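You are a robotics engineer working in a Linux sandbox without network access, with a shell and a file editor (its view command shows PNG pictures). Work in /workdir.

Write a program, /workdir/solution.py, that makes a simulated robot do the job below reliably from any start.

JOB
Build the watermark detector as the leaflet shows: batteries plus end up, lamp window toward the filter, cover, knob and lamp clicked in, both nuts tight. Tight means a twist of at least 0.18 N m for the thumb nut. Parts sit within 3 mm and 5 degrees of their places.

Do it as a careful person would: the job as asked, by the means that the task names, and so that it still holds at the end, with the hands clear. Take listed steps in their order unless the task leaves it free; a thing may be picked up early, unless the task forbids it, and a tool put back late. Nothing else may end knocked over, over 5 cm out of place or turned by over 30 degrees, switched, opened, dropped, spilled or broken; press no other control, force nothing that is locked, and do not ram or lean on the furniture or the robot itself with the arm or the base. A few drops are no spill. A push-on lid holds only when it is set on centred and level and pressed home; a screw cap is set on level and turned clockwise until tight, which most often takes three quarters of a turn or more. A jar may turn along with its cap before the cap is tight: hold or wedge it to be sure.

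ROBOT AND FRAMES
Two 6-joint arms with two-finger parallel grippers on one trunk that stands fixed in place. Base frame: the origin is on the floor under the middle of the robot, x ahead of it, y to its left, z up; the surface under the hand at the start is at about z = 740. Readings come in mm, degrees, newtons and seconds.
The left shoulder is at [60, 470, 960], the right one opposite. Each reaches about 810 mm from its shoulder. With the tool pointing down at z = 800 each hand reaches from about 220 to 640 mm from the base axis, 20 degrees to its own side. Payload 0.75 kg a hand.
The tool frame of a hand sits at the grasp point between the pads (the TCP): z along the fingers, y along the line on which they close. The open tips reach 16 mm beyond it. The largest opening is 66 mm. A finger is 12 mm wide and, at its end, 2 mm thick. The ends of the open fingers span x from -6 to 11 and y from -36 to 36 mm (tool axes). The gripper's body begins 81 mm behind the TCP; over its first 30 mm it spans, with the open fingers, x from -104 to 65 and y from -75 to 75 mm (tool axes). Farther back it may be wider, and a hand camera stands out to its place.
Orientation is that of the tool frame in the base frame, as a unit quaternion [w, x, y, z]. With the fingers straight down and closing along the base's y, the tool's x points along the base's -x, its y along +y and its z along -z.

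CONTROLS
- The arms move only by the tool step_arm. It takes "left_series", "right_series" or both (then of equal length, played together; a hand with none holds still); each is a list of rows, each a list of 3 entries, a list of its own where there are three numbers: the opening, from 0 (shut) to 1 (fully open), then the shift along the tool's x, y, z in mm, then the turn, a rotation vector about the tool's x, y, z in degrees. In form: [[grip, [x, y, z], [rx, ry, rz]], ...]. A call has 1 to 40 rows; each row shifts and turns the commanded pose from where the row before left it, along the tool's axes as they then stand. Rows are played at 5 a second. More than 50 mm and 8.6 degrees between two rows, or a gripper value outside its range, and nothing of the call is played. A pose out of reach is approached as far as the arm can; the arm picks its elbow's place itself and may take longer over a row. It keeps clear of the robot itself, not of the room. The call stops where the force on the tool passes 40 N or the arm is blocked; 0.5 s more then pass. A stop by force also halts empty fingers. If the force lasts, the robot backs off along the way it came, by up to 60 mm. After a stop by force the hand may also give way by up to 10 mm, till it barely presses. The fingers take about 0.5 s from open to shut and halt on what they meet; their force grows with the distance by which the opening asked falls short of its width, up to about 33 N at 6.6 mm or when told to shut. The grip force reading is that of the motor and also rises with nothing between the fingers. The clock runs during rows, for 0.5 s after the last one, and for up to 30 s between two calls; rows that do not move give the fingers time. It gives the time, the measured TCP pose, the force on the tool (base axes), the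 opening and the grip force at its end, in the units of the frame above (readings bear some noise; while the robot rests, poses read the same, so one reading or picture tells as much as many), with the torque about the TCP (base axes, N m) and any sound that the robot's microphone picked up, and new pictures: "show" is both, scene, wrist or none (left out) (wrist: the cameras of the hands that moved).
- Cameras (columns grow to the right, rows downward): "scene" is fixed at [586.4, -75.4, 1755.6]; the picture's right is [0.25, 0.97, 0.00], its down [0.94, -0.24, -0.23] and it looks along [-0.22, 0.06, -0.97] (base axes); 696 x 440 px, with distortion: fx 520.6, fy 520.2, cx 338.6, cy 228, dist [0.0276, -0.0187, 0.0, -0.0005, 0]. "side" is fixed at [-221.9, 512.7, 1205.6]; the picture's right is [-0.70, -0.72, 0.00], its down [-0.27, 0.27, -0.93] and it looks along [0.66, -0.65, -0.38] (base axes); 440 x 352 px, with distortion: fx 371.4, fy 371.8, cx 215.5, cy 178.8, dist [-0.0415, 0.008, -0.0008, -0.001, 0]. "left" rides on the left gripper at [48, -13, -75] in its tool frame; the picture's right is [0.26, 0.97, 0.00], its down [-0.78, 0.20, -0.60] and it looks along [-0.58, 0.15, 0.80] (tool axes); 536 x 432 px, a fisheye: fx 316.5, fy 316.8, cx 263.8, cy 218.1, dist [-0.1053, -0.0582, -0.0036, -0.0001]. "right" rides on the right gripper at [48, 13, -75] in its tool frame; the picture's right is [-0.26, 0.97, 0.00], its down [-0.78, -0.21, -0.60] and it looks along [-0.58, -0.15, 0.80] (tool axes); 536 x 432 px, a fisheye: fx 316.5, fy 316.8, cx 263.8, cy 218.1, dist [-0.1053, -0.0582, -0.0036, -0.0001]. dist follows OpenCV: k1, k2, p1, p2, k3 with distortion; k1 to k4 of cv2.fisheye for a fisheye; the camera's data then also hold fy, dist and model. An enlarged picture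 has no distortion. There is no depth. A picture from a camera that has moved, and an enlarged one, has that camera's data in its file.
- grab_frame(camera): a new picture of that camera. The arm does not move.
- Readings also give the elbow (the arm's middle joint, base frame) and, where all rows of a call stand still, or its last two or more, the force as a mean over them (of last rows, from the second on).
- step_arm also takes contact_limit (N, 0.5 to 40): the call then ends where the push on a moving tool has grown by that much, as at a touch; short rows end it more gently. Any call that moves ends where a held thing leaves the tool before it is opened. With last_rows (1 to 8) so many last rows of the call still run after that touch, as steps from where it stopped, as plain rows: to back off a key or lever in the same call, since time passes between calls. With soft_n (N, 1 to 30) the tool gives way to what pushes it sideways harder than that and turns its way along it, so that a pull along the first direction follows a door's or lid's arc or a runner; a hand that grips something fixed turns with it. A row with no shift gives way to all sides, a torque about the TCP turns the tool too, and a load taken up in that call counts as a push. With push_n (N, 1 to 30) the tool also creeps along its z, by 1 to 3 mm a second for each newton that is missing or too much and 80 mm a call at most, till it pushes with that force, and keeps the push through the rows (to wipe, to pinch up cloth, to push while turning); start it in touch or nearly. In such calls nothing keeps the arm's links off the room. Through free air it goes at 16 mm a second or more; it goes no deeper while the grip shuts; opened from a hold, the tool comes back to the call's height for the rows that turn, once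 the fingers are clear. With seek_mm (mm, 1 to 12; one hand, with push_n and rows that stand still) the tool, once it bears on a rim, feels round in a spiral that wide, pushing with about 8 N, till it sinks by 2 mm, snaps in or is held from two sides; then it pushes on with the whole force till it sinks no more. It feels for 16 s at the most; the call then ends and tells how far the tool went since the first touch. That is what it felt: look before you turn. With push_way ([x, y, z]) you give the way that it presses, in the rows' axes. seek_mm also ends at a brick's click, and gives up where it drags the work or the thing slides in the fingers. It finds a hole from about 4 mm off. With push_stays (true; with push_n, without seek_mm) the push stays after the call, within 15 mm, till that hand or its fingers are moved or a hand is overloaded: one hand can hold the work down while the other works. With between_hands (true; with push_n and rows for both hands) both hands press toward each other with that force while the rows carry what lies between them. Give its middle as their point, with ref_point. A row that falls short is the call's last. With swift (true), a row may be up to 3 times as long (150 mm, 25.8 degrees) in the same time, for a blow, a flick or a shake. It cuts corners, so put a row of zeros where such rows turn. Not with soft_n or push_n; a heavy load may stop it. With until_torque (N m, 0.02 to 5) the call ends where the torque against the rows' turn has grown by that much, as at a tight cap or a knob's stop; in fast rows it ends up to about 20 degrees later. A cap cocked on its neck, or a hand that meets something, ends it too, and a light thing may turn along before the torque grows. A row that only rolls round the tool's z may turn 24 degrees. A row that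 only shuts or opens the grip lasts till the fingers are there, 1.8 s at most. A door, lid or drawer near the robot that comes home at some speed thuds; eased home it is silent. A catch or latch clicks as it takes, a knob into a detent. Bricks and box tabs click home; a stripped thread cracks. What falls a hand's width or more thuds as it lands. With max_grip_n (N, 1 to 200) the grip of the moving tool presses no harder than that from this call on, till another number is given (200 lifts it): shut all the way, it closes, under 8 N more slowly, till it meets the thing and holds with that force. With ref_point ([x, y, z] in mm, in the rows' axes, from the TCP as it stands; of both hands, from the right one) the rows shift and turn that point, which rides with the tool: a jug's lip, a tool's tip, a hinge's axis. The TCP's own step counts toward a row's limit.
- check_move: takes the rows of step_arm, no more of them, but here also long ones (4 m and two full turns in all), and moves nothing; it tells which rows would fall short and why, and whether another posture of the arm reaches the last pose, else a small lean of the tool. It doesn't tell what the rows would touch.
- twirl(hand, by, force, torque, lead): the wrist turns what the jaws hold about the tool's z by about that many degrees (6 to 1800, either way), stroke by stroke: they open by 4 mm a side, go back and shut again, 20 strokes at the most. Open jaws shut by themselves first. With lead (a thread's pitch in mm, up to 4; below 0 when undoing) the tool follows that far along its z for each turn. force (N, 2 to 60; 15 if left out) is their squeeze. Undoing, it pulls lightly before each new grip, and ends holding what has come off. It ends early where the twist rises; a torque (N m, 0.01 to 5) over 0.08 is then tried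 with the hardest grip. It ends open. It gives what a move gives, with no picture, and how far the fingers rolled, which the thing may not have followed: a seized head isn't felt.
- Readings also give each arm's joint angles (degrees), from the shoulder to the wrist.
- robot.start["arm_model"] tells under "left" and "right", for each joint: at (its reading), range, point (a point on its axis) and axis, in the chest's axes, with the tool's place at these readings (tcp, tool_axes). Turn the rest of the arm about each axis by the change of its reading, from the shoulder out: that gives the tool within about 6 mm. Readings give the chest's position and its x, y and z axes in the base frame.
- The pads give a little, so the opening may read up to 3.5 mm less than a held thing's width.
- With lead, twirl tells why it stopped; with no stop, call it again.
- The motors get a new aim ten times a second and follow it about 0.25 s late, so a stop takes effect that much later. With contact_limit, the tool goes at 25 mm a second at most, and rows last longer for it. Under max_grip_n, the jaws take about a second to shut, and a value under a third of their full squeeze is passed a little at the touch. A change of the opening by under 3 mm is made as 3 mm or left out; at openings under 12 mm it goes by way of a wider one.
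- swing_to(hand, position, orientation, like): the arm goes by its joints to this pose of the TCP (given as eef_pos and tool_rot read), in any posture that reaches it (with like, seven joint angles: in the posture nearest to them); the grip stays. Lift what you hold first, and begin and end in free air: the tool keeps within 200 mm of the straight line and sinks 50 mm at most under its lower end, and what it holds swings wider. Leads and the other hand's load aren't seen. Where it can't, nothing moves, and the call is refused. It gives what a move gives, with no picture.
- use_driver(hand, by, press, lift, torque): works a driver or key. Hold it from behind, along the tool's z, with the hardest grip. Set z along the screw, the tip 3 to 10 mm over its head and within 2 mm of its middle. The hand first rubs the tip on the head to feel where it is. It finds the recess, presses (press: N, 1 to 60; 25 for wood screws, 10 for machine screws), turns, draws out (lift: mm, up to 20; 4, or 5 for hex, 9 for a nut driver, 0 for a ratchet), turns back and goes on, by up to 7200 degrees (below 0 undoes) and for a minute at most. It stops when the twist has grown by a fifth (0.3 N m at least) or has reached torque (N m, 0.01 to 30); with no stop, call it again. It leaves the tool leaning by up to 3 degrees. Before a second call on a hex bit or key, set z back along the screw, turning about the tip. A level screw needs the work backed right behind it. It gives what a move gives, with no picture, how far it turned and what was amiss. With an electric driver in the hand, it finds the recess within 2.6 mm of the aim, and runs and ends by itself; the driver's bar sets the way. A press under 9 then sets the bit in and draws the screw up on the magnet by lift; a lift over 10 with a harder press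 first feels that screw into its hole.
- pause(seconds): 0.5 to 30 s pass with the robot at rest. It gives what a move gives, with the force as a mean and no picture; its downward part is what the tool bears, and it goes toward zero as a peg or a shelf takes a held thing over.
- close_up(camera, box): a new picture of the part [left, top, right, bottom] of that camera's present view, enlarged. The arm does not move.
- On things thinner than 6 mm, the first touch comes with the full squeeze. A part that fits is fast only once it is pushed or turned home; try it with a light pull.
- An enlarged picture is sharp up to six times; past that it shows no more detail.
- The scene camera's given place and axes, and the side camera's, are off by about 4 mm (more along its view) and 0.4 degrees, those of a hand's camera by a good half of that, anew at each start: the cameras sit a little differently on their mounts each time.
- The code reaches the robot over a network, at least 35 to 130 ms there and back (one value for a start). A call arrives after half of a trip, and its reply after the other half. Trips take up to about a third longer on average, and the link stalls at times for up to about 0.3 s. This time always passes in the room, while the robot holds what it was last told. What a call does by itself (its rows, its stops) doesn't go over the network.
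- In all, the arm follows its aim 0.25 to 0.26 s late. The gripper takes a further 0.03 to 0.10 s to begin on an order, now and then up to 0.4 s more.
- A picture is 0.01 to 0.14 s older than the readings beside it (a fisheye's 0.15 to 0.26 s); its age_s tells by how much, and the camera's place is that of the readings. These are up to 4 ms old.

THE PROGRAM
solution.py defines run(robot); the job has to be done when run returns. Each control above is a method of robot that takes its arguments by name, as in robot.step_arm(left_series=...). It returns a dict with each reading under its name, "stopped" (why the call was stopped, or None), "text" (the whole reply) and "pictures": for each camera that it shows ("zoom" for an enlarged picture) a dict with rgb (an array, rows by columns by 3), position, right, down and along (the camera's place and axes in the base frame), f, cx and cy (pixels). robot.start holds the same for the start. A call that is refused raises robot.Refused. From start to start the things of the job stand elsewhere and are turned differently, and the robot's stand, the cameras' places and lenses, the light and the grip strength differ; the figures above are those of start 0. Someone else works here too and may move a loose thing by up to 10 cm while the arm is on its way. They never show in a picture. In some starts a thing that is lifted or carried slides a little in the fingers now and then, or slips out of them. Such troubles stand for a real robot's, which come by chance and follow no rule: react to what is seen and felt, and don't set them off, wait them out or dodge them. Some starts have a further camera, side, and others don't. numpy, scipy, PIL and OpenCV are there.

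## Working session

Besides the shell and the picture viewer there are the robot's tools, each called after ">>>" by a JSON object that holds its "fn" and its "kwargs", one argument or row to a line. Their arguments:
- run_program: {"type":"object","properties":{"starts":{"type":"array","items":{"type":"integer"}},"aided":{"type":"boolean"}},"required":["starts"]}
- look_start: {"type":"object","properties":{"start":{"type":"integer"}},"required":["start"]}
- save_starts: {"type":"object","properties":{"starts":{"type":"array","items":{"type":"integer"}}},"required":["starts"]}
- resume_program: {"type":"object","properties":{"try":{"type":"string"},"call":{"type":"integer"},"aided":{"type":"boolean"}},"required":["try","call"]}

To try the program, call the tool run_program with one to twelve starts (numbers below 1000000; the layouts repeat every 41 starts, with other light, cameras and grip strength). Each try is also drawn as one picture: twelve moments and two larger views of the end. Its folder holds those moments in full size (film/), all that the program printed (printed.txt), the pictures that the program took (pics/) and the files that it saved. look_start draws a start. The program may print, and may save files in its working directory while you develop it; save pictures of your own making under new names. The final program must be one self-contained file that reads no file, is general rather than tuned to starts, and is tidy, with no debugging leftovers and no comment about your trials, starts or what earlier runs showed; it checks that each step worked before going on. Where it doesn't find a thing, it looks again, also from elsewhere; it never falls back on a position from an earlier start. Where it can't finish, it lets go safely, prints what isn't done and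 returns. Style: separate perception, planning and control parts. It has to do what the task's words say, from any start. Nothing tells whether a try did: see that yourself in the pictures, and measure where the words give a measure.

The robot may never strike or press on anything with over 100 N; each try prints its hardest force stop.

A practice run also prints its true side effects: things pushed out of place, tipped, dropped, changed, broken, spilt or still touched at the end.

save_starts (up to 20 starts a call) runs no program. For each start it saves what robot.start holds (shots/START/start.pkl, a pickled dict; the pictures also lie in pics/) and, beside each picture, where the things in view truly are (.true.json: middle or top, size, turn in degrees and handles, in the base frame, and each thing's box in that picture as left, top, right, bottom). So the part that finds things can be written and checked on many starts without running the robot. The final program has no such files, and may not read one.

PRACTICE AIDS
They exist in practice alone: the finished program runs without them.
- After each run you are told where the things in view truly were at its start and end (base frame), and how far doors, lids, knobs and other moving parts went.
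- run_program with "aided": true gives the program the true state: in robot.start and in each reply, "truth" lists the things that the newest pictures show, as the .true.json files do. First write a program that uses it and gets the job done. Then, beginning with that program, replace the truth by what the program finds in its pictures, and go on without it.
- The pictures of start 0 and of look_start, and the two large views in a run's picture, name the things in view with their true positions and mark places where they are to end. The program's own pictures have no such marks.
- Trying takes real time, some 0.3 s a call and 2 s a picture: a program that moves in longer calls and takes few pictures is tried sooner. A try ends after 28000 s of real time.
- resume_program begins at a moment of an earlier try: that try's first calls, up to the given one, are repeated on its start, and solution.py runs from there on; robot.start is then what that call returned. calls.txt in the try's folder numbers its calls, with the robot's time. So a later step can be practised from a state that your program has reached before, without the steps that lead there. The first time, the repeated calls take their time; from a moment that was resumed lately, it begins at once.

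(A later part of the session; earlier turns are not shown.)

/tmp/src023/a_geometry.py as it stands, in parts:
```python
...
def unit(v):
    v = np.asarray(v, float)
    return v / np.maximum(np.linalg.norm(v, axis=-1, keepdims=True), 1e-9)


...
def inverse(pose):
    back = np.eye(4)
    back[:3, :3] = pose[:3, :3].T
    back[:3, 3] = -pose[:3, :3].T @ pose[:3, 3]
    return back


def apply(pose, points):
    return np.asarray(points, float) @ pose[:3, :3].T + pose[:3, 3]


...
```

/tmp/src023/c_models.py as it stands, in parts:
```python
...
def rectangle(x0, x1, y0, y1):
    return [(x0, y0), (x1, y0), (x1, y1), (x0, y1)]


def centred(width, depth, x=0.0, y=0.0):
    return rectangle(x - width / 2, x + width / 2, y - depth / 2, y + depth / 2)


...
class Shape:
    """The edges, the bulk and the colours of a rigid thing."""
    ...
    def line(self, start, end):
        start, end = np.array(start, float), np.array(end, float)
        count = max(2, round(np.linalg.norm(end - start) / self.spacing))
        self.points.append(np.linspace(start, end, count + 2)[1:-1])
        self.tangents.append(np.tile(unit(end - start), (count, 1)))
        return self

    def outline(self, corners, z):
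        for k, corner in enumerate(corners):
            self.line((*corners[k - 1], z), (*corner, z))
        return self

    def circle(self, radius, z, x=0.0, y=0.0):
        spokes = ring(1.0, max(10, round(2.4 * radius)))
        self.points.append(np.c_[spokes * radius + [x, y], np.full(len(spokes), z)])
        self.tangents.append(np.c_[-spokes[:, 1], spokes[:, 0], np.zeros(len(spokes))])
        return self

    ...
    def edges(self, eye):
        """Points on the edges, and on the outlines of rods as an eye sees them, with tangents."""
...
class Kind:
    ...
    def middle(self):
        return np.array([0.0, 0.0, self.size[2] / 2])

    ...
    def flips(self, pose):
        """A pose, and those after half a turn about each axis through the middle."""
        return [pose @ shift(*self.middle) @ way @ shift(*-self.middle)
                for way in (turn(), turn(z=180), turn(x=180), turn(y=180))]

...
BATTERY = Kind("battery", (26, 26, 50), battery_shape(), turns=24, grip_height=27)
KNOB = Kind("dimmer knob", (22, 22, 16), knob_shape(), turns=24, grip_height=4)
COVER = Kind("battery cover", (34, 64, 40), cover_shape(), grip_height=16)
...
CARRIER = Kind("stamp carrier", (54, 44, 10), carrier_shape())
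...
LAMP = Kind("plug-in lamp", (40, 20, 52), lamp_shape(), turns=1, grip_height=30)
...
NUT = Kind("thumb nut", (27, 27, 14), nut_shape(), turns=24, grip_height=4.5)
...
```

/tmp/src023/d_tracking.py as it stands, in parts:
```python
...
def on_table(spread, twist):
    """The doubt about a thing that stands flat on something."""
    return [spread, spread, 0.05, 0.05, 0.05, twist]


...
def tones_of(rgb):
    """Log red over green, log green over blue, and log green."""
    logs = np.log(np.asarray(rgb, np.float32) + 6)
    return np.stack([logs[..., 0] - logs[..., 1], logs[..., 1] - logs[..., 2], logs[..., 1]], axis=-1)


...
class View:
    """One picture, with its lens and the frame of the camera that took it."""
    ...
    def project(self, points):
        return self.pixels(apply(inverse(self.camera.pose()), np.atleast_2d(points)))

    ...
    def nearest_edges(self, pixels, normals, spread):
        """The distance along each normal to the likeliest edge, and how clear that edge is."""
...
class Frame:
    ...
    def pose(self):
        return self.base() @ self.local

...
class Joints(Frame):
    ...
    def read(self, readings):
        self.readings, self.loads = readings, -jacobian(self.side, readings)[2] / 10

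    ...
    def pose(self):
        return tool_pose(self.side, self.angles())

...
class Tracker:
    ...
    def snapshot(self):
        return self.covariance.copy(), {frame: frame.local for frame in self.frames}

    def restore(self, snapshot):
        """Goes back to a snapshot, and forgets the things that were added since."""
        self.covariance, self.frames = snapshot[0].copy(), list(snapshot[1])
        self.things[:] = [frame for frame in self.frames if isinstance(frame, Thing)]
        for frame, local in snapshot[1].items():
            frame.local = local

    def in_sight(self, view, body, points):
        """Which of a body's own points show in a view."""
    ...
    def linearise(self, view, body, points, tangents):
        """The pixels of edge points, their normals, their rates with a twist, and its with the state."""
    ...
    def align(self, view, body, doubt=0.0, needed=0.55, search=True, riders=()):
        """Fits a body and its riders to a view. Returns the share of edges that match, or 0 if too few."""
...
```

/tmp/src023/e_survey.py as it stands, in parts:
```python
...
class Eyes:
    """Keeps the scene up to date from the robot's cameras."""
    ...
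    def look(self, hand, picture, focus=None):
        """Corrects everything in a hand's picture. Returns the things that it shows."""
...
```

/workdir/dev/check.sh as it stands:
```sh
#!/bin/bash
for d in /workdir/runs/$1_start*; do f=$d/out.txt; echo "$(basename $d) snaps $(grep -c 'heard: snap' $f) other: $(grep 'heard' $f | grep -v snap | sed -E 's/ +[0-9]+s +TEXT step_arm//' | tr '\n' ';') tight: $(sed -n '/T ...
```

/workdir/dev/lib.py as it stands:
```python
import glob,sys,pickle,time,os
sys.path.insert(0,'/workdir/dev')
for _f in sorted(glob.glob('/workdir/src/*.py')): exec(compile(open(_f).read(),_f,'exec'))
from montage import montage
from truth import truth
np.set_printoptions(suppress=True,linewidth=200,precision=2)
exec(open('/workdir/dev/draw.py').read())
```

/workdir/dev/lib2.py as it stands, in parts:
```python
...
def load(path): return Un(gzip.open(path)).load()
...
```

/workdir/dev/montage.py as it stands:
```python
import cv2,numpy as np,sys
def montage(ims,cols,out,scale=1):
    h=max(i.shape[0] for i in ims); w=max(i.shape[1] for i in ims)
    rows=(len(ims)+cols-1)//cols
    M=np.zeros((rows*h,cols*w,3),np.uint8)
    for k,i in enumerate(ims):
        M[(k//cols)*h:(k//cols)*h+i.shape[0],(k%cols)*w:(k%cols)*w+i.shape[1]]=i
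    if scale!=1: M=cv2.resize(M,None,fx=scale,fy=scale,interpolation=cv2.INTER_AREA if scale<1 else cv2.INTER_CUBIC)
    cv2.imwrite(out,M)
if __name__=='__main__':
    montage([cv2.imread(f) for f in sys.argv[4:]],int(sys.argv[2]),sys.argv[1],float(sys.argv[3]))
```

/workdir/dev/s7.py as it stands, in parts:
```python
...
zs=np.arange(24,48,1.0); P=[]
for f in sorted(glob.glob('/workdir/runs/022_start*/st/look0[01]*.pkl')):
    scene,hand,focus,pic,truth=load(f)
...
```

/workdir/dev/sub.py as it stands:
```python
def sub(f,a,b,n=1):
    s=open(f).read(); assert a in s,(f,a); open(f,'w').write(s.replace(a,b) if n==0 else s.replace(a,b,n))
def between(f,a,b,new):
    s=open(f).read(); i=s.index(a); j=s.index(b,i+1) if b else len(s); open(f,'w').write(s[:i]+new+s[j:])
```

View /workdir/runs/024_start32/film.png

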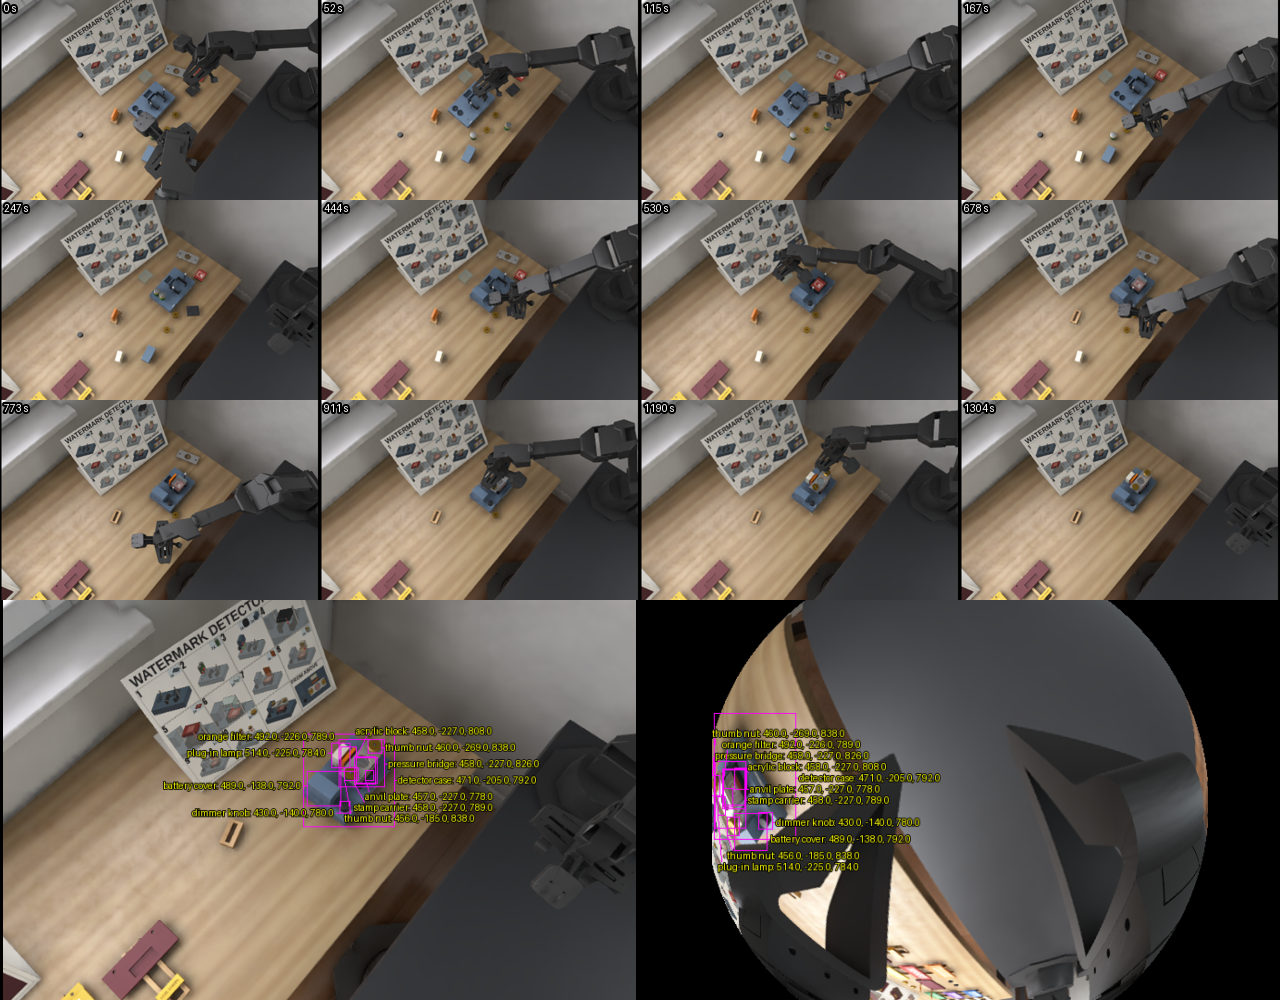

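```bash
cd /workdir; cat dev/brief.sh; for s in 26 29; do echo == $s; W=210 dev/brief.sh runs/023_start$s/out.txt | grep -v "^ *[0-9]* *[0-9]*s *\(CALIB\|FOLD\)" | sed -n 1,48p; done
```

```text
#!/bin/bash
# brief.sh out.txt [from] [to]
awk -v a=${2:-0} -v b=${3:-99999} '$1+0>=a && $1+0<=b' $1 | sed -E 's/ +[0-9]+s +/ /; s/ fing(\[[^]]*\])? / /; s/ d\[[^]]*\]//g; s/ +/ /g; s/\[ /[/g' | cut -c1-${W:-170}
== 26
 0 FOLD_UP
 2 SURVEY
 14 adopt carri 0.73
 14 adopt filte 0.59
 14 survey bridg:0:9 plate:0:9 block:0:9 lamp:0:11 nut:0:10 nut:0:10 knob:0:10 cover:0:10 batte:0:10 batte:0:10 carri:0:9 filte:0:10 ODD []
 14 CALIBRATE left
 17 look l case[0.9] seen1
 20 look l case[0.99] seen1
 23 look l case[0.92] seen1
 23 CALIBRATE right
 27 look r case[0.89] seen1
 30 look r case[0.8] seen1
 33 look r case[0.8] seen1
 33 MAKE_ROOM
 33 RELOCATE left batte w26 lean0 direct0 None 
 33 TAKE left batte w26 lean0 direct0
 38 look l case[0.99] seen2 batte[0.98]
 39 trim [-0.2 -0.49 -0.27] -> [-0.2 -0.49 -0.27] n 0 h 0.3
 42 look l case[1.0] seen2 batte[0.98]
 45 trim [0.61 -0.59 0.07] -> [-0.11 0.65 0.09] n 3 h 1.2
 46 fingers 0 -> 24.6 F [-0.6 0.5 4. ]
 49 look l case[0.98] seen2 batte[0.99]
 50 SET_DOWN left None 
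 53 look l case[1.0] seen2 batte[0.93]
 56 dip 4.0 moved [0.12 0.2 -0.34] F [0. 0.1 12.2]
 58 fingers 40 -> 39.7 F [2.2 0.7 -0.1]
 61 look l case[0.94] seen2 batte[0.96]
 61 SLIDE_CASE [-150. 80.]
 64 look l case[0.94] seen1
 65 trim [0.15 0.02 0.08] -> [0.15 0.02 0.08] n 0 h 1.8
 68 look l case[0.91] seen1
 70 trim [0.94 -0.02 0.08] -> [-0.01 0.01 0.13] n 2 h 0.8
 71 fingers 0 -> 16.7 F [-5.3 4.9 3.1]
 76 fingers 31 -> 31.1 F [0.3 0.3 -0.1]
 79 look l case[0.97] seen1
 79 TAKE left filte w44 lean0 direct0
 82 look l case[0.77] seen2 filte[0.97]
 83 trim [-0.19 0.82 0.4 ] -> [-0.19 0.82 0.4 ] n 0 h 1.4
 86 look l case[0.96] seen2 filte[0.96]
 87 trim [0.64 0.75 0.48] -> [0.65 0.12 0.05] n 1 h 1.4
 88 fingers 0 -> 42.9 F [-1.1 0.9 2.1]
 91 fingers 66 -> 65.9 F [3.8 -0.3 -1.2]
 92 fingers 0 -> 0.0 F [5. -2.3 -1. ]
 92 SPILT orange filter
 92 FREE_HAND left
 93 lose filte [513.68 248.82 803.39]
 94 SURVEY
 107 adopt filte 0.45
== 29
 0 FOLD_UP
 2 SURVEY
 10 survey plate:0:5 block:0:7 knob:0:2 bridg:0:7 lamp:0:2 cover:0:1 nut:0:2 filte:0:1 batte:0:3 nut:0:2 carri:0:6 batte:0:2 ODD []
 10 CALIBRATE left
 13 look l case[0.78] seen1
 16 look l case[1.0] seen1
 19 look l case[0.95] seen1
 19 CALIBRATE right
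 23 look r case[0.93] seen1
 26 look r case[0.9] seen1
 29 look r case[0.94] seen1
 29 MAKE_ROOM
 29 SLIDE_CASE [-40. -10.]
 32 look r case[0.93] seen1
 33 trim [0.18 -0.26 -0.2 ] -> [0.18 -0.26 -0.2 ] n 0 h -0.5
 36 look r case[0.97] seen1
 38 trim [0.04 0.86 0.17] -> [0.15 -0.29 0.23] n 2 h -1.2
 39 fingers 0 -> 16.7 F [-2.6 -0.6 4.1]
 43 fingers 31 -> 30.8 F [0.5 0.3 -1. ]
 46 look r case[0.93] seen1
 46 TAKE right batte w26 lean0 direct0
 49 look r case[0.95] seen2 batte[0.93]
 50 trim [-0.35 0.25 0.01] -> [-0.35 0.25 0.01] n 0 h -0.3
 53 look r case[0.98] seen2 batte[0.96]
 54 trim [0.82 0.12 -1.25] -> [0.45 0.34 -0.22] n 1 h -1.9
 55 fingers 0 -> 24.7 F [0.7 0.3 4.7]
 59 fingers 66 -> 66.0 F [-1.3 -1.5 1.1]
 60 fingers 0 -> 0.0 F [0.1 -0.2 0.9]
 60 SPILT battery
 60 FREE_HAND right
 61 lose batte [368. -18.19 820.09]
 62 SURVEY
 70 adopt batte 0.76
 70 survey plate:0:2 block:0:4 knob:0:3 bridg:0:3 lamp:0:2 cover:0:2 nut:0:2 filte:0:3 nut:0:2 carri:0:2 batte:0:3 batte:2:1 ODD [('battery', [344.0, 1.0, 753.0], 90)]
 70 FIT batte
 70 TAKE right batte w26 lean20 direct1
 74 look r case[0.0, 0.0] seen1 batte[0.93]
 75 trim [-0.41 -0.33 0.24] -> [-0.41 -0.33 0.24] n 0 h 3.5
 78 look r case[0.0, 0.0] seen1 batte[0.95]
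 79 trim [0.67 0.06 4.26] -> [-0.04 -0.63 1.34] n 1 h 0.5
 80 fingers 0 -> 24.7 F [-4.3 -5. 1.4]
 83 look r case[0.0, 0.0] seen1 batte[0.96]
 84 ENTER right batte [-66. 36. 18.]
 87 look r case[0.99] seen2 batte[0.93] incase[-65.8 34.3 51.5] lean0.1 yaw14.9 TRUE[-65. 35.1] z52.0 t0
 90 look r case[0.95] seen2 batte[0.91] incase[-66.5 36.5 38.3] lean0.4 yaw15.0 TRUE[-65.8 36.9] z39.0 t1
 92 trim [1.83 1.81 0.05] -> [-0.39 0.02 -0.51] n 2 h 5.6
 93 dip 10.6 moved [-1.47 -1.94 -6.89] F [-0.4 0.8 2.7]
 95 look r case[0.97] seen2 batte[0.91] incase[-66.1 37.4 30.8] lean1.0 yaw15.0 TRUE[-65.8 36.9] z31.0 t1
```

```bash
cd /workdir; cat dev/lib2.py dev/draw.py dev/t7.py dev/t8.py dev/files.py
```

```text
exec(open('/workdir/dev/lib.py').read())
import gzip
class Un(pickle.Unpickler):
    def find_class(s,m,n):
        if n in globals() and isinstance(globals()[n],type) and not m.startswith(('numpy','scipy','builtins')): return globals()[n]
        return super().find_class(m,n)
    def persistent_load(s,i):
        if i in('robot','none'): return None
        if i[0]=='g': return globals()[i[2:]]
        if i[0]=='s': return SOCKETS[int(i[2:])]
        k=[k for k in globals().values() if isinstance(k,Kind) and k.name==i[2:]][0]
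        return k if i[0]=='k' else k.shape
def load(path): return Un(gzip.open(path)).load()
def moves(path):
    f=open(path,'rb'); out=[]
    while True:
        try: out.append(pickle.load(f))
        except EOFError: return out
KINDS={k.name:k for k in (CASE,BATTERY,KNOB,COVER,ANVIL,CARRIER,BLOCK,FILTER,LAMP,BRIDGE,NUT,STAND)}
def true_pose(x): return upright(x['centre'][0],x['centre'][1],x['yaw'],x['foot_top_z'][0])
def overlay(tr,view,bodies,scale=2,col=(0,255,0),im=None):
    if im is None: im=cv2.resize(view.image.clip(0,255).astype(np.uint8)[...,::-1],None,fx=scale,fy=scale,interpolation=cv2.INTER_CUBIC)
    for b in bodies:
        p,_=tr.visible_edges(view,b)
        if len(p):
            for u,v in view.project(apply(b.pose(),p)): cv2.circle(im,(int(((u+.5)*scale-.5)*16),int(((v+.5)*scale-.5)*16)),12,col,-1,cv2.LINE_AA,4)
    return im
"""offline survey on recorded pictures: t7.py checkpoint..."""
exec(open('/workdir/dev/lib2.py').read())
import json,re
def pic(f):
    p=json.load(open(f[:-4]+'.json')); p['rgb']=cv2.imread(f)[...,::-1].copy(); return p
def recorded(d):
    return sorted(((int(os.path.basename(f).split('_')[0]),f) for f in glob.glob(d+'/pics/*.png')))
def replay_survey(path):
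    job,_=load(path); d=os.path.dirname(os.path.dirname(path)); n=int(os.path.basename(path)[:4])
    if not hasattr(job.scene,'lost_at'): job.scene.table=job.scene.lost_at=None
    npic=sum(l.split()[-1] in('grab_frame','close_up') for l in open(d+'/calls.txt').readlines()[:n])
    R=[x for x in recorded(d) if x[0]>0][npic:]; i=[j for j,(k,f) in enumerate(R) if 'scene' in f][0]
    Z=list(itertools.takewhile(lambda x:'zoom' in x[1],R[i+1:])); eyes=job.eyes; Z=[View(pic(f),eyes.camera) for k,f in Z[:12]+Z[12:][-12:]]
    eyes.overview=View(pic(R[i][1]),eyes.camera); eyes.take_overview=lambda:eyes.overview
    def enlarge(pt,r):
        e=[np.abs((z.project(pt)[0]-[348,220])/[348,220]).max() for z in Z]
        return Z[np.argmin(e)] if Z and min(e)<.85 else eyes.overview
    eyes.enlarge=enlarge
    return job
_m=Finder.match
def m(s,kind,pose,rest,*a):
    r=_m(s,kind,pose,rest,*a); LOG.append((pose[:2,3].round(),kind.name,kind.way_of(pose),round(r.score,2))); return r
Finder.match=m; LOG=[]
if __name__=='__main__':
  for path in sys.argv[1:]:
    job=replay_survey(path); t=time.time(); LOG.clear(); print(path,[k.name for k in job.scene.missing_kinds()][:3]); print(job.eyes.survey(),[k.name for k in job.scene.missing_kinds()],'%.1fs'%(time.time()-t),len(LOG))
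    print(' '.join('%s%s:%d:%.2f'%(l[0],l[1].split()[-1],l[2],l[3]) for l in LOG if l[3]>.25)); print(sorted({tuple((l[0]/30).round()*30) for l in LOG if l[3]<.25})) if len(LOG)>80 else 0
"""offline hand-camera seek: remove each loose part in view and see whether it is re-found"""
exec(open('/workdir/dev/t7.py').read().split("if __name__")[0])
def eyes_for(sc):
    e=Eyes.__new__(Eyes); e.scene,e.tracker=sc,sc.tracker; return e
for path in sys.argv[1:]:
    sc,hand,focus,p,T=load(path); sc.lost_at=None; e=eyes_for(sc); e.look(hand,p); v=View(p,hand.camera)
    gone=[t for t in sc.loose_parts() if len(sc.tracker.visible_edges(v,t)[0])>30 and np.linalg.norm(t.middle()-hand.camera.pose()[:3,3])<380]
    for t in gone: sc.tracker.remove(t)
    sc.lost_at=apply(hand.camera.pose(),[0,0,250]); LOG.clear(); t0=time.time(); e.seek(hand,p)
    print(path,'%.0fs'%(time.time()-t0),'missing',[k.name for k in sc.missing_kinds()])
    for t in gone: print('   ',t.kind.name,v.project(t.middle())[0].round(),[(round(np.linalg.norm(u.middle()-t.middle())),u.kind.way_of(u.pose())) for u in sc.of_kind(t.kind)],sorted([l[1:] for l in LOG if np.hypot(*(l[0]-t.middle()[:2]))<30],key=lambda l:-l[2])[:3])
    f=Finder(sc.tracker,v,sc.table,None); cv2.imwrite('/workdir/view/seek%s.png'%path[-8:-4],np.dstack([f.top.bare*100,f.top.seen*60,f.unexplained()*255]).astype(np.uint8))
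import sys; sys.path.insert(0,'/workdir/dev')
from sub import *
A,B,C,D,Ev,F,G,H,J=['/workdir/src/%s.py'%n for n in 'a_geometry b_kinematics c_models d_tracking e_survey f_planning g_control h_skills i_job'.split()]
TR='/workdir/dev/trace.py'
```

```bash
cd /workdir; cat > dev/key.sh <<'E'
#!/bin/bash
# key.sh out.txt [from] [to]: only the key lines
W=${W:-200} /workdir/dev/brief.sh "$@" | grep -v "^ *[0-9]* \(look\|trim\|dip\|fingers\|rub\|press\|roll\|CALIB\|FOLD\|ENTER\|PUSH_HOME\)" | sed -E 's/ ?[a-z]+:0:[0-9]*//g'
E
chmod +x dev/key.sh; for s in 26 28 29 30; do echo == $s; dev/key.sh runs/023_start$s/out.txt | awk '/SPILT orange/{p=1} p' | head -24; done
```

```text
== 26
 92 SPILT orange filter
 92 FREE_HAND left
 93 lose filte [513.68 248.82 803.39]
 94 SURVEY
 107 adopt filte 0.45
 107 survey filte:3:212 ODD [('orange filter', [538.0, 269.0, 755.0], 110)]
 107 FIT filte
 107 RELOCATE left filte w8 lean46 direct0 filte
 107 TAKE left filte w8 lean46 direct0
 111 lose filte [458.95 464.44 762.02]
 111 TROUBLE the orange filter is not where it was
 111 FREE_HAND left
 113 SURVEY
 125 adopt filte 0.55
 125 survey filte:2:216 ODD [('orange filter', [538.0, 269.0, 755.0], 110)]
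 125 FIT filte
 125 RELOCATE left filte w44 lean54 direct0 filte
 125 TAKE left filte w44 lean54 direct0
 135 TROUBLE the fingers missed the orange filter
 135 FREE_HAND left
 138 SURVEY
 150 survey filte:2:217 ODD [('orange filter', [538.0, 269.0, 755.0], 110)]
 150 FIT filte
 150 RELOCATE left filte w44 lean54 direct0 filte
== 28
 115 SPILT orange filter
 115 FREE_HAND left
 116 lose filte [578.44 179.48 804.2 ]
 117 SURVEY
 128 adopt filte 0.52
 128 survey filte:2:329 ODD [('orange filter', [613.0, 190.0, 753.0], 108)]
 128 FIT filte
 128 RELOCATE left filte w44 lean50 direct0 filte
 128 TAKE left filte w44 lean50 direct0
 155 TROUBLE the fingers missed the orange filter
 155 FREE_HAND left
 158 SURVEY
 169 lose filte [390.76 450.77 743.96]
 171 adopt filte 0.47
 171 survey filte:2:332 ODD [('orange filter', [613.0, 190.0, 753.0], 108)]
 171 FIT filte
 171 RELOCATE left filte w44 lean50 direct0 filte
 171 TAKE left filte w44 lean50 direct0
 175 lose filte [379.22 426.13 744. ]
 175 TROUBLE the orange filter is not where it was
 175 FREE_HAND left
 177 SURVEY
 189 adopt filte 0.46
 189 survey filte:2:333 ODD [('orange filter', [613.0, 190.0, 753.0], 108)]
== 29
 189 SPILT orange filter
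 189 FREE_HAND left
 190 lose filte [476.82 209.12 798.82]
 191 SURVEY
 203 survey MISSING ['filte'] ODD [('orange filter', [505.0, 244.0, 753.0], 108)]
 203 SEARCH
 207 adopt filte 0.48
 207 seek filte:2:9 ODD [('orange filter', [505.0, 244.0, 753.0], 108)]
 207 FIT filte
 207 RELOCATE left filte w48 lean70 direct0 filte
 207 TAKE left filte w48 lean70 direct0
 220 SET_DOWN left filte None
 220 TROUBLE there is no room for the orange filter
 220 FREE_HAND left
 224 SET_DOWN left
 224 TROUBLE there is no room for the orange filter
 224 FREE_HAND left
 228 SET_DOWN left
 228 TROUBLE there is no room for the orange filter
 228 FREE_HAND left
 232 SET_DOWN left
 232 TROUBLE there is no room for the orange filter
 232 FAILED orange filter
 232 FINISH
== 30
 90 SPILT orange filter
 90 FREE_HAND left
 91 lose filte [514.16 109.33 802.16]
 92 SURVEY
 103 adopt filte 0.63
 103 survey filte:2:8 ODD [('orange filter', [561.0, 101.0, 752.0], 105)]
 103 FIT filte
 103 RELOCATE left filte w44 lean70 direct0 filte
 103 TAKE left filte w44 lean70 direct0
 107 lose filte [563.04 102.39 743.99]
 107 TROUBLE the orange filter is not where it was
 107 FREE_HAND left
 109 SURVEY
 121 adopt filte 0.58
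 121 survey filte:2:8 ODD [('orange filter', [561.0, 101.0, 752.0], 105)]
 121 FIT filte
 121 RELOCATE left filte w44 lean70 direct0 filte
 121 TAKE left filte w44 lean70 direct0
 125 lose filte [563.12 102.39 743.99]
 125 TROUBLE the orange filter is not where it was
 125 FREE_HAND left
 127 SURVEY
 139 adopt filte 0.57
 139 survey filte:2:8 ODD [('orange filter', [561.0, 101.0, 752.0], 105)]
```

```bash
cd /workdir; ls runs/023_start30/ov | tr '\n' ' '; echo; ls runs/023_start29/ov | tail -12 | tr '\n' ' '; python3 dev/montage.py view/m.jpg 2 0.8 runs/023_start30/ov/0107.jpg runs/023_start29/ov/0207.jpg runs/023_start29/ov/0210.jpg runs/023_start29/ov/0219.jpg
```

```text
0016.jpg 0019.jpg 0022.jpg 0026.jpg 0029.jpg 0032.jpg 0037.jpg 0041.jpg 0046.jpg 0050.jpg 0058.jpg 0063.jpg 0067.jpg 0076.jpg 0081.jpg 0085.jpg 0107.jpg 0125.jpg 0143.jpg 0161.jpg 
0178.jpg 0182.jpg 0207.jpg 0210.jpg 0214.jpg 0219.jpg 0224.jpg 0228.jpg 0232.jpg 0236.jpg 0240.jpg 0244.jpg 
```

View /workdir/view/m.jpg

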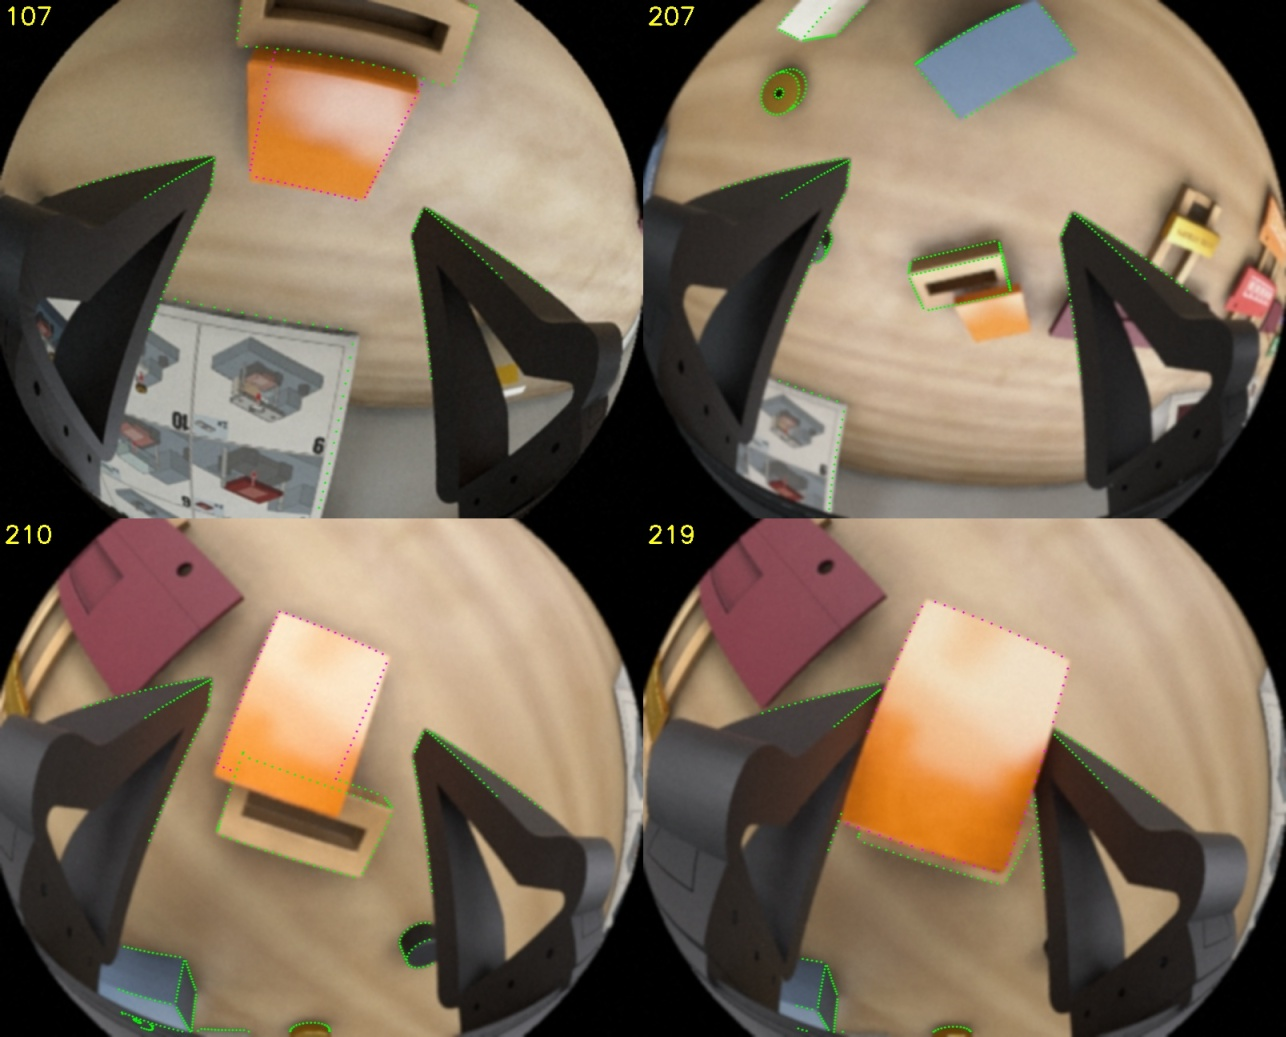

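```bash
cd /workdir; grep -h "TEXT" runs/0[12]*/out.txt | sed -E 's/.*TEXT //; s/[-0-9.]+/N/g' | cut -c1-110 | sort | uniq -c | sort -rn | head -14; for f in runs/01[0-9]_*/out.txt runs/02[0-3]_*/out.txt; do awk -v f=$f '/TEXT.*(left the|slipp|lost|no longer)/{print f, prev; print "     ", substr($0,1,110); n=8} /(TAKE|ENTER|SET_DOWN|PUSH_HOME)/{prev=substr($0,1,60)} n>0 && /lose/{print "     ", substr($0,1,80); n=0}' $f; done | sed -E 's/ +/ /g' | head -60
```

```text
     79 step_arm heard: snap
     78 step_arm stops so far: N, the hardest at N N Tz N N
     61 step_arm stopped in row N (right hand): the torque grew by the amount asked; the commanded pose is now the mea
     41 step_arm stopped in row N (left hand): the torque grew by the amount asked; the commanded pose is now the meas
     23 pause stops so far: N, the hardest at N N Tz N N
      6 step_arm stopped in row N (right hand): the held thing left the tool; the commanded pose is now the measured o
      5 swing_to stops so far: N, the hardest at N N Tz N N
      3 step_arm stops so far: N, the hardest at N N / stopped in row N (left hand): the force on the tool passed its 
      2 twirl fingers rolled: N / strokes: N
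      2 step_arm left hand out of reach, approached as far as the arm can: row N (row N: the arm would meet the robot'
      1 twirl fingers rolled: N / strokes: N / stopped: the jaws are shut, and hold nothing
      1 twirl fingers rolled: N / strokes: N / stopped: the grip shut on nothing
      1 step_arm stopped in row N (left hand): the held thing left the tool; the commanded pose is now the measured on
      1 step_arm stopped in row N (left hand): the held thing left the tool Tz N N
runs/013_start0/out.txt 204 268s ENTER right plate plate [ 22. -14. 32.]
 205 270s TEXT step_arm stopped in row 5 (right hand): the held thing left the tool; the commanded pose i
runs/016_start0/out.txt 79 118s TAKE left batte w26 lean0 direct1
 91 140s TEXT step_arm stopped in row 7 (left hand): the held thing left the tool; the commanded pose is 
runs/018_start2/out.txt 171 251s TAKE right batte w26 lean0 direct1
 179 264s TEXT step_arm stopped in row 7 (right hand): the held thing left the tool; the commanded pose is
 180 265s lose batte [ 379.09 -303.26 792.38]
runs/020_start7/out.txt 478 0s TAKE right bridg w44 lean0 direct1
 488 645s TEXT step_arm stopped in row 6 (right hand): the held thing left the tool; the commanded pose is
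 489 646s lose bridg [ 492. -308.99 773.08]
runs/022_start16/out.txt 53 86s TAKE right plate w44 lean0 direct0
 62 100s TEXT step_arm stopped in row 7 (right hand): the held thing left the tool; the commanded pose i
 63 101s lose plate [ 314.83 -115.2 776.4 ]
runs/022_start21/out.txt 613 833s ENTER right nut [-20. -14. 91.]
 614 836s TEXT step_arm stopped in row 6 (right hand): the held thing left the tool; the commanded pose i
 615 837s lose nut [279.92 -12.94 846.35]
runs/022_start22/out.txt 321 441s ENTER right carri [ 22. -14. 44.]
 322 444s TEXT step_arm stopped in row 6 (right hand): the held thing left the tool; the commanded pose i
 323 445s lose carri [ 331.55 -193.48 856.69]
runs/023_start25/out.txt 147 212s SET_DOWN left batte None
 148 216s TEXT step_arm heard: thud / stopped in row 9 (left hand): the held thing left the tool Tz 0.03
 149 216s lose batte [537.04 95.3 897.48]
runs/023_start25/out.txt 199 285s SET_DOWN left batte None
 200 289s TEXT step_arm stopped in row 8 (left hand): the held thing left the tool Tz -0.03 0.01
 201 290s lose batte [292.69 42.93 866.06]
```

```bash
cd /workdir; for s in 24 31 25; do echo == $s; dev/key.sh runs/023_start$s/out.txt | awk '/SPILT (dimmer|thumb|plug)/{p=1} p' | head -16; done
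```

```text
== 24
 364 SPILT dimmer knob
 364 FREE_HAND right
 365 lose knob [658.7 -152.81 826.81]
 366 SURVEY
 374 adopt knob 1.00
 374 survey ODD [('dimmer knob', [552.0, -103.0, 748.0], 180)]
 374 FIT knob
 374 TAKE right knob w22 lean20 direct1
 497 TROUBLE the dimmer knob does not go in
 497 FREE_HAND right
 501 SET_DOWN right
 512 SURVEY
 520 survey ODD [('dimmer knob', [427.0, -150.0, 748.0], 180)]
 520 FIT knob
 520 TAKE right knob w22 lean20 direct1
 646 TROUBLE the dimmer knob does not go in
== 31
 66 SPILT thumb nut
 66 FREE_HAND left
 67 lose nut [353.17 217.43 868.72]
 68 SURVEY
 78 adopt nut 0.88
 78 survey ODD [('thumb nut', [324.0, 190.0, 747.0], 180)]
 78 FIT nut
 78 TAKE left nut w27 lean0 direct1
 93 SET_DOWN left nut
 104 TAKE left nut w27 lean0 direct1
 144 INSPECT nut 180
 147 INSPECT nut 120
 150 INSPECT nut -120
 155 lose nut [399.94 29.23 844.33]
 155 TROUBLE the thumb nut does not sit in its place
 155 FREE_HAND right
== 25
 332 SPILT plug-in lamp
 332 FREE_HAND left
 333 lose lamp [406.59 338.17 820.62]
 334 SURVEY
 344 adopt lamp 0.86
 344 survey lamp:2:6 ODD [('plug-in lamp', [394.0, 232.0, 750.0], 90)]
 344 FIT lamp
 344 FIND_WINDOW lamp
 344 INSPECT lamp -90.01628461880668
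 348 RELOCATE left lamp w40 lean90 direct0 lamp
 348 TAKE left lamp w40 lean90 direct0
 361 SET_DOWN left lamp None
 372 FIND_WINDOW lamp
 372 RELOCATE left lamp w40 lean50 direct0 lamp
 372 TAKE left lamp w40 lean50 direct0
 385 SET_DOWN left lamp None
```

```bash
cd /workdir; cat > dev/crop.py <<'E'
"""crop.py out kind look.pkl... : raw crops round the focus"""
exec(open('/workdir/dev/lib2.py').read())
ims=[]
for path in sys.argv[2:]:
    sc,hand,focus,p,T=load(path); v=View(p,hand.camera); m=focus.middle(); c=v.project(m)[0]
    r=int((focus.kind.radius+22)*316/np.linalg.norm(m-hand.camera.pose()[:3,3]))
    im=cv2.getRectSubPix(p['rgb'][...,::-1].copy(),(2*r,2*r),(float(c[0]),float(c[1]))); im=cv2.resize(im,(300,300),interpolation=cv2.INTER_CUBIC)
    cv2.putText(im,path.split('start')[1].replace('/st/look',':')[:-4],(5,20),0,.6,(0,255,255),2); ims.append(im)
while len(ims)%4: ims.append(ims[0]*0)
cv2.imwrite(sys.argv[1],np.vstack([np.hstack(ims[i:i+4]) for i in range(0,len(ims),4)]))
E
f(){ ls runs/023_start$1/st/look* | awk -v a=$2 -v n=$3 '{k=substr($0,length($0)-7,4)+0} k>=a && n-->0'; }
W=150 dev/brief.sh runs/023_start25/out.txt 344 400 | grep "look\|TAKE\|SET_"; grep -n "TAKE.*knob" runs/023_start24/out.txt | head -2;  python3 dev/crop.py view/m.jpg $(f 24 345 2) $(f 24 375 2) $(f 31 79 2) $(f 31 50 2) $(f 25 345 8)
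```

```text
 348 look l case[0.9] seen2 lamp[0.83]
 348 TAKE left lamp w40 lean90 direct0
 351 look l case[0.9] seen2 lamp[1.0]
 355 look l case[0.94] seen2 lamp[1.0]
 360 look l case[0.92] seen2 lamp[1.0]
 361 SET_DOWN left lamp None
 364 look l case[1.0] seen2 lamp[1.0]
 372 look l case[0.99] seen2 lamp[0.97]
 372 TAKE left lamp w40 lean50 direct0
 375 look l case[0.98] seen2 lamp[1.0]
 379 look l case[1.0] seen2 lamp[1.0]
 384 look l case[0.99] seen2 lamp[0.97]
 385 SET_DOWN left lamp None
 389 look l case[0.93] seen2 lamp[0.0, 1.0]
 397 look l case[0.82] seen2 lamp[0.91]
 397 TAKE left lamp w20 lean0 direct1
 400 look l case[0.99] seen2 lamp[0.73]
171: 330   468s  TAKE right knob w22 lean20 direct0
179: 346   489s  TAKE right knob w22 lean30 direct0
```

View /workdir/view/m.jpg

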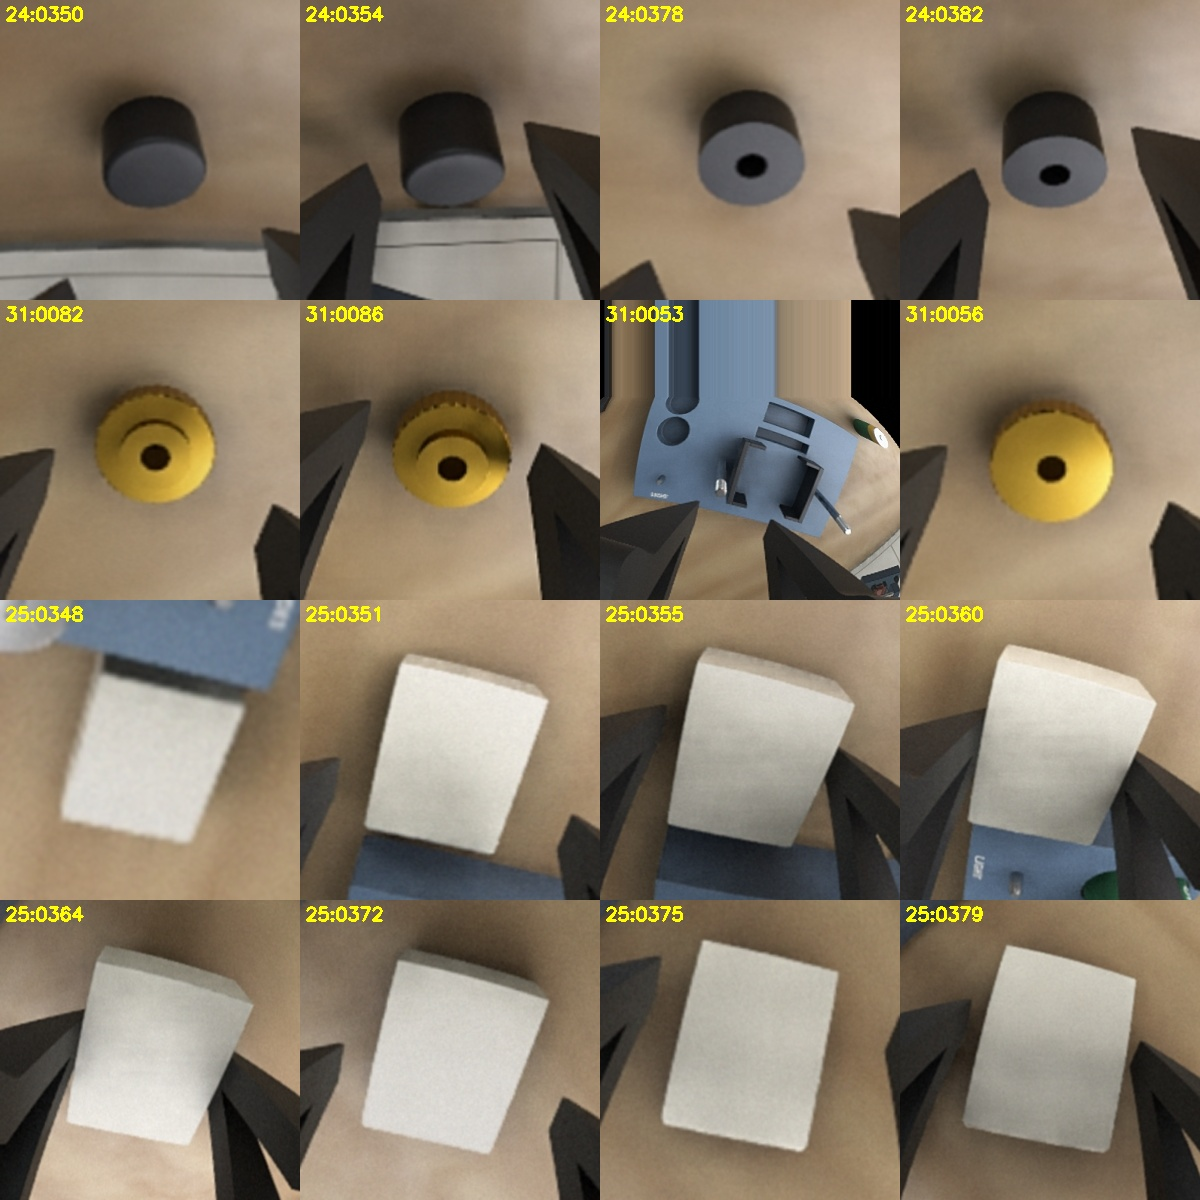

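```bash
cd /workdir; cat > dev/t11.py <<'E'
"""rectified lamp fronts and carrier tops"""
exec(open('/workdir/dev/lib2.py').read())
import re
def eyes_for(sc):
    e=Eyes.__new__(Eyes); e.scene,e.tracker=sc,sc.tracker; return e
def looks(run,tag):
    for d in sorted(glob.glob('/workdir/runs/%s_start*'%run)):
        for l in open(d+'/out.txt'):
            if ' look ' in l and (' '+tag+'[') in l: yield d+'/st/look%04d.pkl'%int(l.split()[0])
if __name__=='__main__':
  ims=[]; last=None
  for path in looks('022','lamp'):
    if path[:-16]==last: continue
    sc,hand,f,p,T=load(path); eyes_for(sc).look(hand,p,f); v=View(p,hand.camera)
    s=unit((inverse(f.pose())@v.camera.pose())[:3,3]-[0,-10,42])
    if s[1]>-.3: continue
    x,z=np.meshgrid(np.arange(-25,25,.2),np.arange(57,17,-.2)); px=v.project(apply(f.pose(),np.c_[x.ravel(),0*x.ravel()-10,z.ravel()])).reshape(*x.shape,2)
    im=cv2.remap(p['rgb'],px.astype(np.float32),None,cv2.INTER_CUBIC); ims.append(im[...,::-1]); last=path[:-16]
    t=tones_of(im)[...,1]; inner=(abs(x)<18)&(z<51); m=inner&(t>(np.percentile(t[inner],95)+np.percentile(t[inner],20))/2)
    print(path[-28:],s[1].round(2),x[m].min().round(1),x[m].max().round(1),z[m].min().round(1),z[m].max().round(1))
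  cv2.imwrite('/workdir/view/m.jpg',np.hstack(ims[:5]))
E
python3 dev/t11.py
```

```text
/022_start13/st/look0429.pkl -0.79 -13.4 13.6 34.0 47.4
/022_start16/st/look0554.pkl -0.58 -13.6 13.8 34.0 47.2
/022_start17/st/look0487.pkl -0.59 -13.8 13.8 33.8 47.4
/022_start18/st/look0429.pkl -0.37 -13.8 14.0 33.4 47.2
/022_start20/st/look0557.pkl -0.58 -14.0 13.4 33.2 47.0
/022_start22/st/look0447.pkl -0.57 -13.8 13.4 34.2 47.4
```

```bash
cd /workdir; cat > dev/t12.py <<'E'
exec(open('/workdir/dev/t11.py').read().split("if __name__")[0])
w=[(x,-10,z) for x,z in rectangle(-13.8,13.8,33.8,47.3)]; win=Shape()
for k in range(4): win.line(w[k-1],w[k])
MARK={BATTERY:Shape().circle(13,34.7),KNOB:Shape().circle(3.3,0),NUT:Shape().circle(7,0),COVER:Shape().outline(centred(29,59),0),CARRIER:Shape().outline(centred(27,32),10),LAMP:win}
def share(tr,v,t):
    p,g=MARK[t.kind].edges(None); s=tr.in_sight(v,t,p)
    if s.sum()<8: return np.nan,0
    px,n,_,_=tr.linearise(v,t,p[s],g[s]); o,c=v.nearest_edges(px,n,1.0)
    return np.mean((abs(o)<1.5)*c),min(cv2.minAreaRect(px.astype(np.float32))[1])
def test(path):
    sc,hand,f,p,T=load(path)
    if f.parent: return
    if f not in eyes_for(sc).look(hand,p,f): return
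    v=View(p,hand.camera); tr=sc.tracker; b=tr.snapshot(); r=[]
    for pose in f.kind.flips(f.local)[::1 if f.kind is LAMP else 2]:
        f.local=pose; tr.align(v,f,on_table(2,1),0.3); r.append(share(tr,v,f)); tr.restore(b)
    return r
fmt=lambda r:'/'.join('-' if np.isnan(s) else '%.2f(%d)'%(s,w) for s,w in r)
for tag in ('batte','knob','nut','cover','carri','lamp'):
    P=list(looks('022',tag)); out=[]
    rng=np.random.default_rng(1); 
    for i in rng.permutation(len(P)):
        if len(out)>=16: break
        r=test(P[i])
        if r: out.append(fmt(r))
    print(tag,' '.join(out))
for s,n in ((24,378),(24,382),(24,524),(31,82),(31,86),(31,104),(31,107),(31,108)):
    f='/workdir/runs/023_start%d/st/look%04d.pkl'%(s,n)
    if os.path.exists(f): print(s,n,fmt(test(f) or []))
E
time python3 dev/t12.py
```

```text
batte 1.00(21)/0.31(18) 0.93(33)/0.60(28) 1.00(20)/0.40(20) 1.00(37)/0.58(31) 0.94(26)/0.29(23) 0.87(25)/0.43(22) 0.93(24)/0.50(18) 1.00(24)/0.38(22) 1.00(24)/0.30(21) 0.87(21)/0.30(19) 0.93(33)/0.39(25) 0.93(25)/0.37(19) 1.00(28)/0.40(29) 1.00(34)/0.44(29) 0.94(28)/0.34(27) 0.45(20)/0.73(16)
knob -/0.38(14) -/0.16(14) -/0.08(14) -/0.20(15) -/0.10(18) -/0.07(17) -/0.18(17) -/0.09(18) -/0.07(13) -/0.02(19) -/0.03(14) -/0.05(14) -/0.08(14) -/0.24(15) -/0.04(14) -/0.15(15)
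nut -/0.03(32) -/0.46(31) -/0.31(37) -/0.37(30) -/0.31(30) -/0.40(40) -/0.16(42) -/0.02(38) -/0.11(28) -/0.36(38) -/0.19(37) -/0.22(31) -/0.38(39) -/0.09(38) -/0.12(32) -/0.49(31)
cover -/0.03(80) -/0.05(136) -/0.00(78) -/0.01(76) -/0.08(126) -/0.02(77) -/0.04(121) -/0.05(125) -/0.02(124) -/0.05(81) -/0.06(116) -/0.00(75) -/0.03(132) -/0.07(121) -/0.02(84) -/0.01(79)
carri 1.00(65)/- 0.65(80)/- 0.57(76)/- 1.00(60)/- 1.00(62)/- 0.65(77)/- 1.00(61)/- 1.00(63)/- 0.95(63)/- 1.00(61)/- 0.98(62)/- 1.00(62)/- 1.00(65)/- 0.52(76)/- 0.98(60)/- 0.77(76)/-
lamp 1.00(17)/-/-/0.24(9) 1.00(0)/-/-/0.62(0) -/0.13(15)/0.25(11)/- -/0.21(9)/0.35(6)/- -/0.10(15)/0.29(12)/- -/0.14(15)/0.46(11)/- 1.00(15)/-/-/0.22(11) 1.00(17)/-/-/0.31(9) 0.73(8)/-/-/0.36(5) 0.85(8)/-/-/0.41(5) 1.00(16)/-/-/0.20(12) -/0.29(18)/0.37(10)/- -/0.09(18)/0.36(10)/- -/0.17(18)/0.11(11)/- 1.00(0)/-/-/1.00(0) -/0.13(17)/0.30(10)/-
24 378 -/1.00(13)
24 382 -/1.00(14)
24 524 -/1.00(15)
31 82 -/0.32(32)
31 86 -/0.09(38)
31 104 -/0.05(35)
31 107 -/0.32(31)
real	1m25.343s
user	1m47.057s
sys	0m5.624s
```

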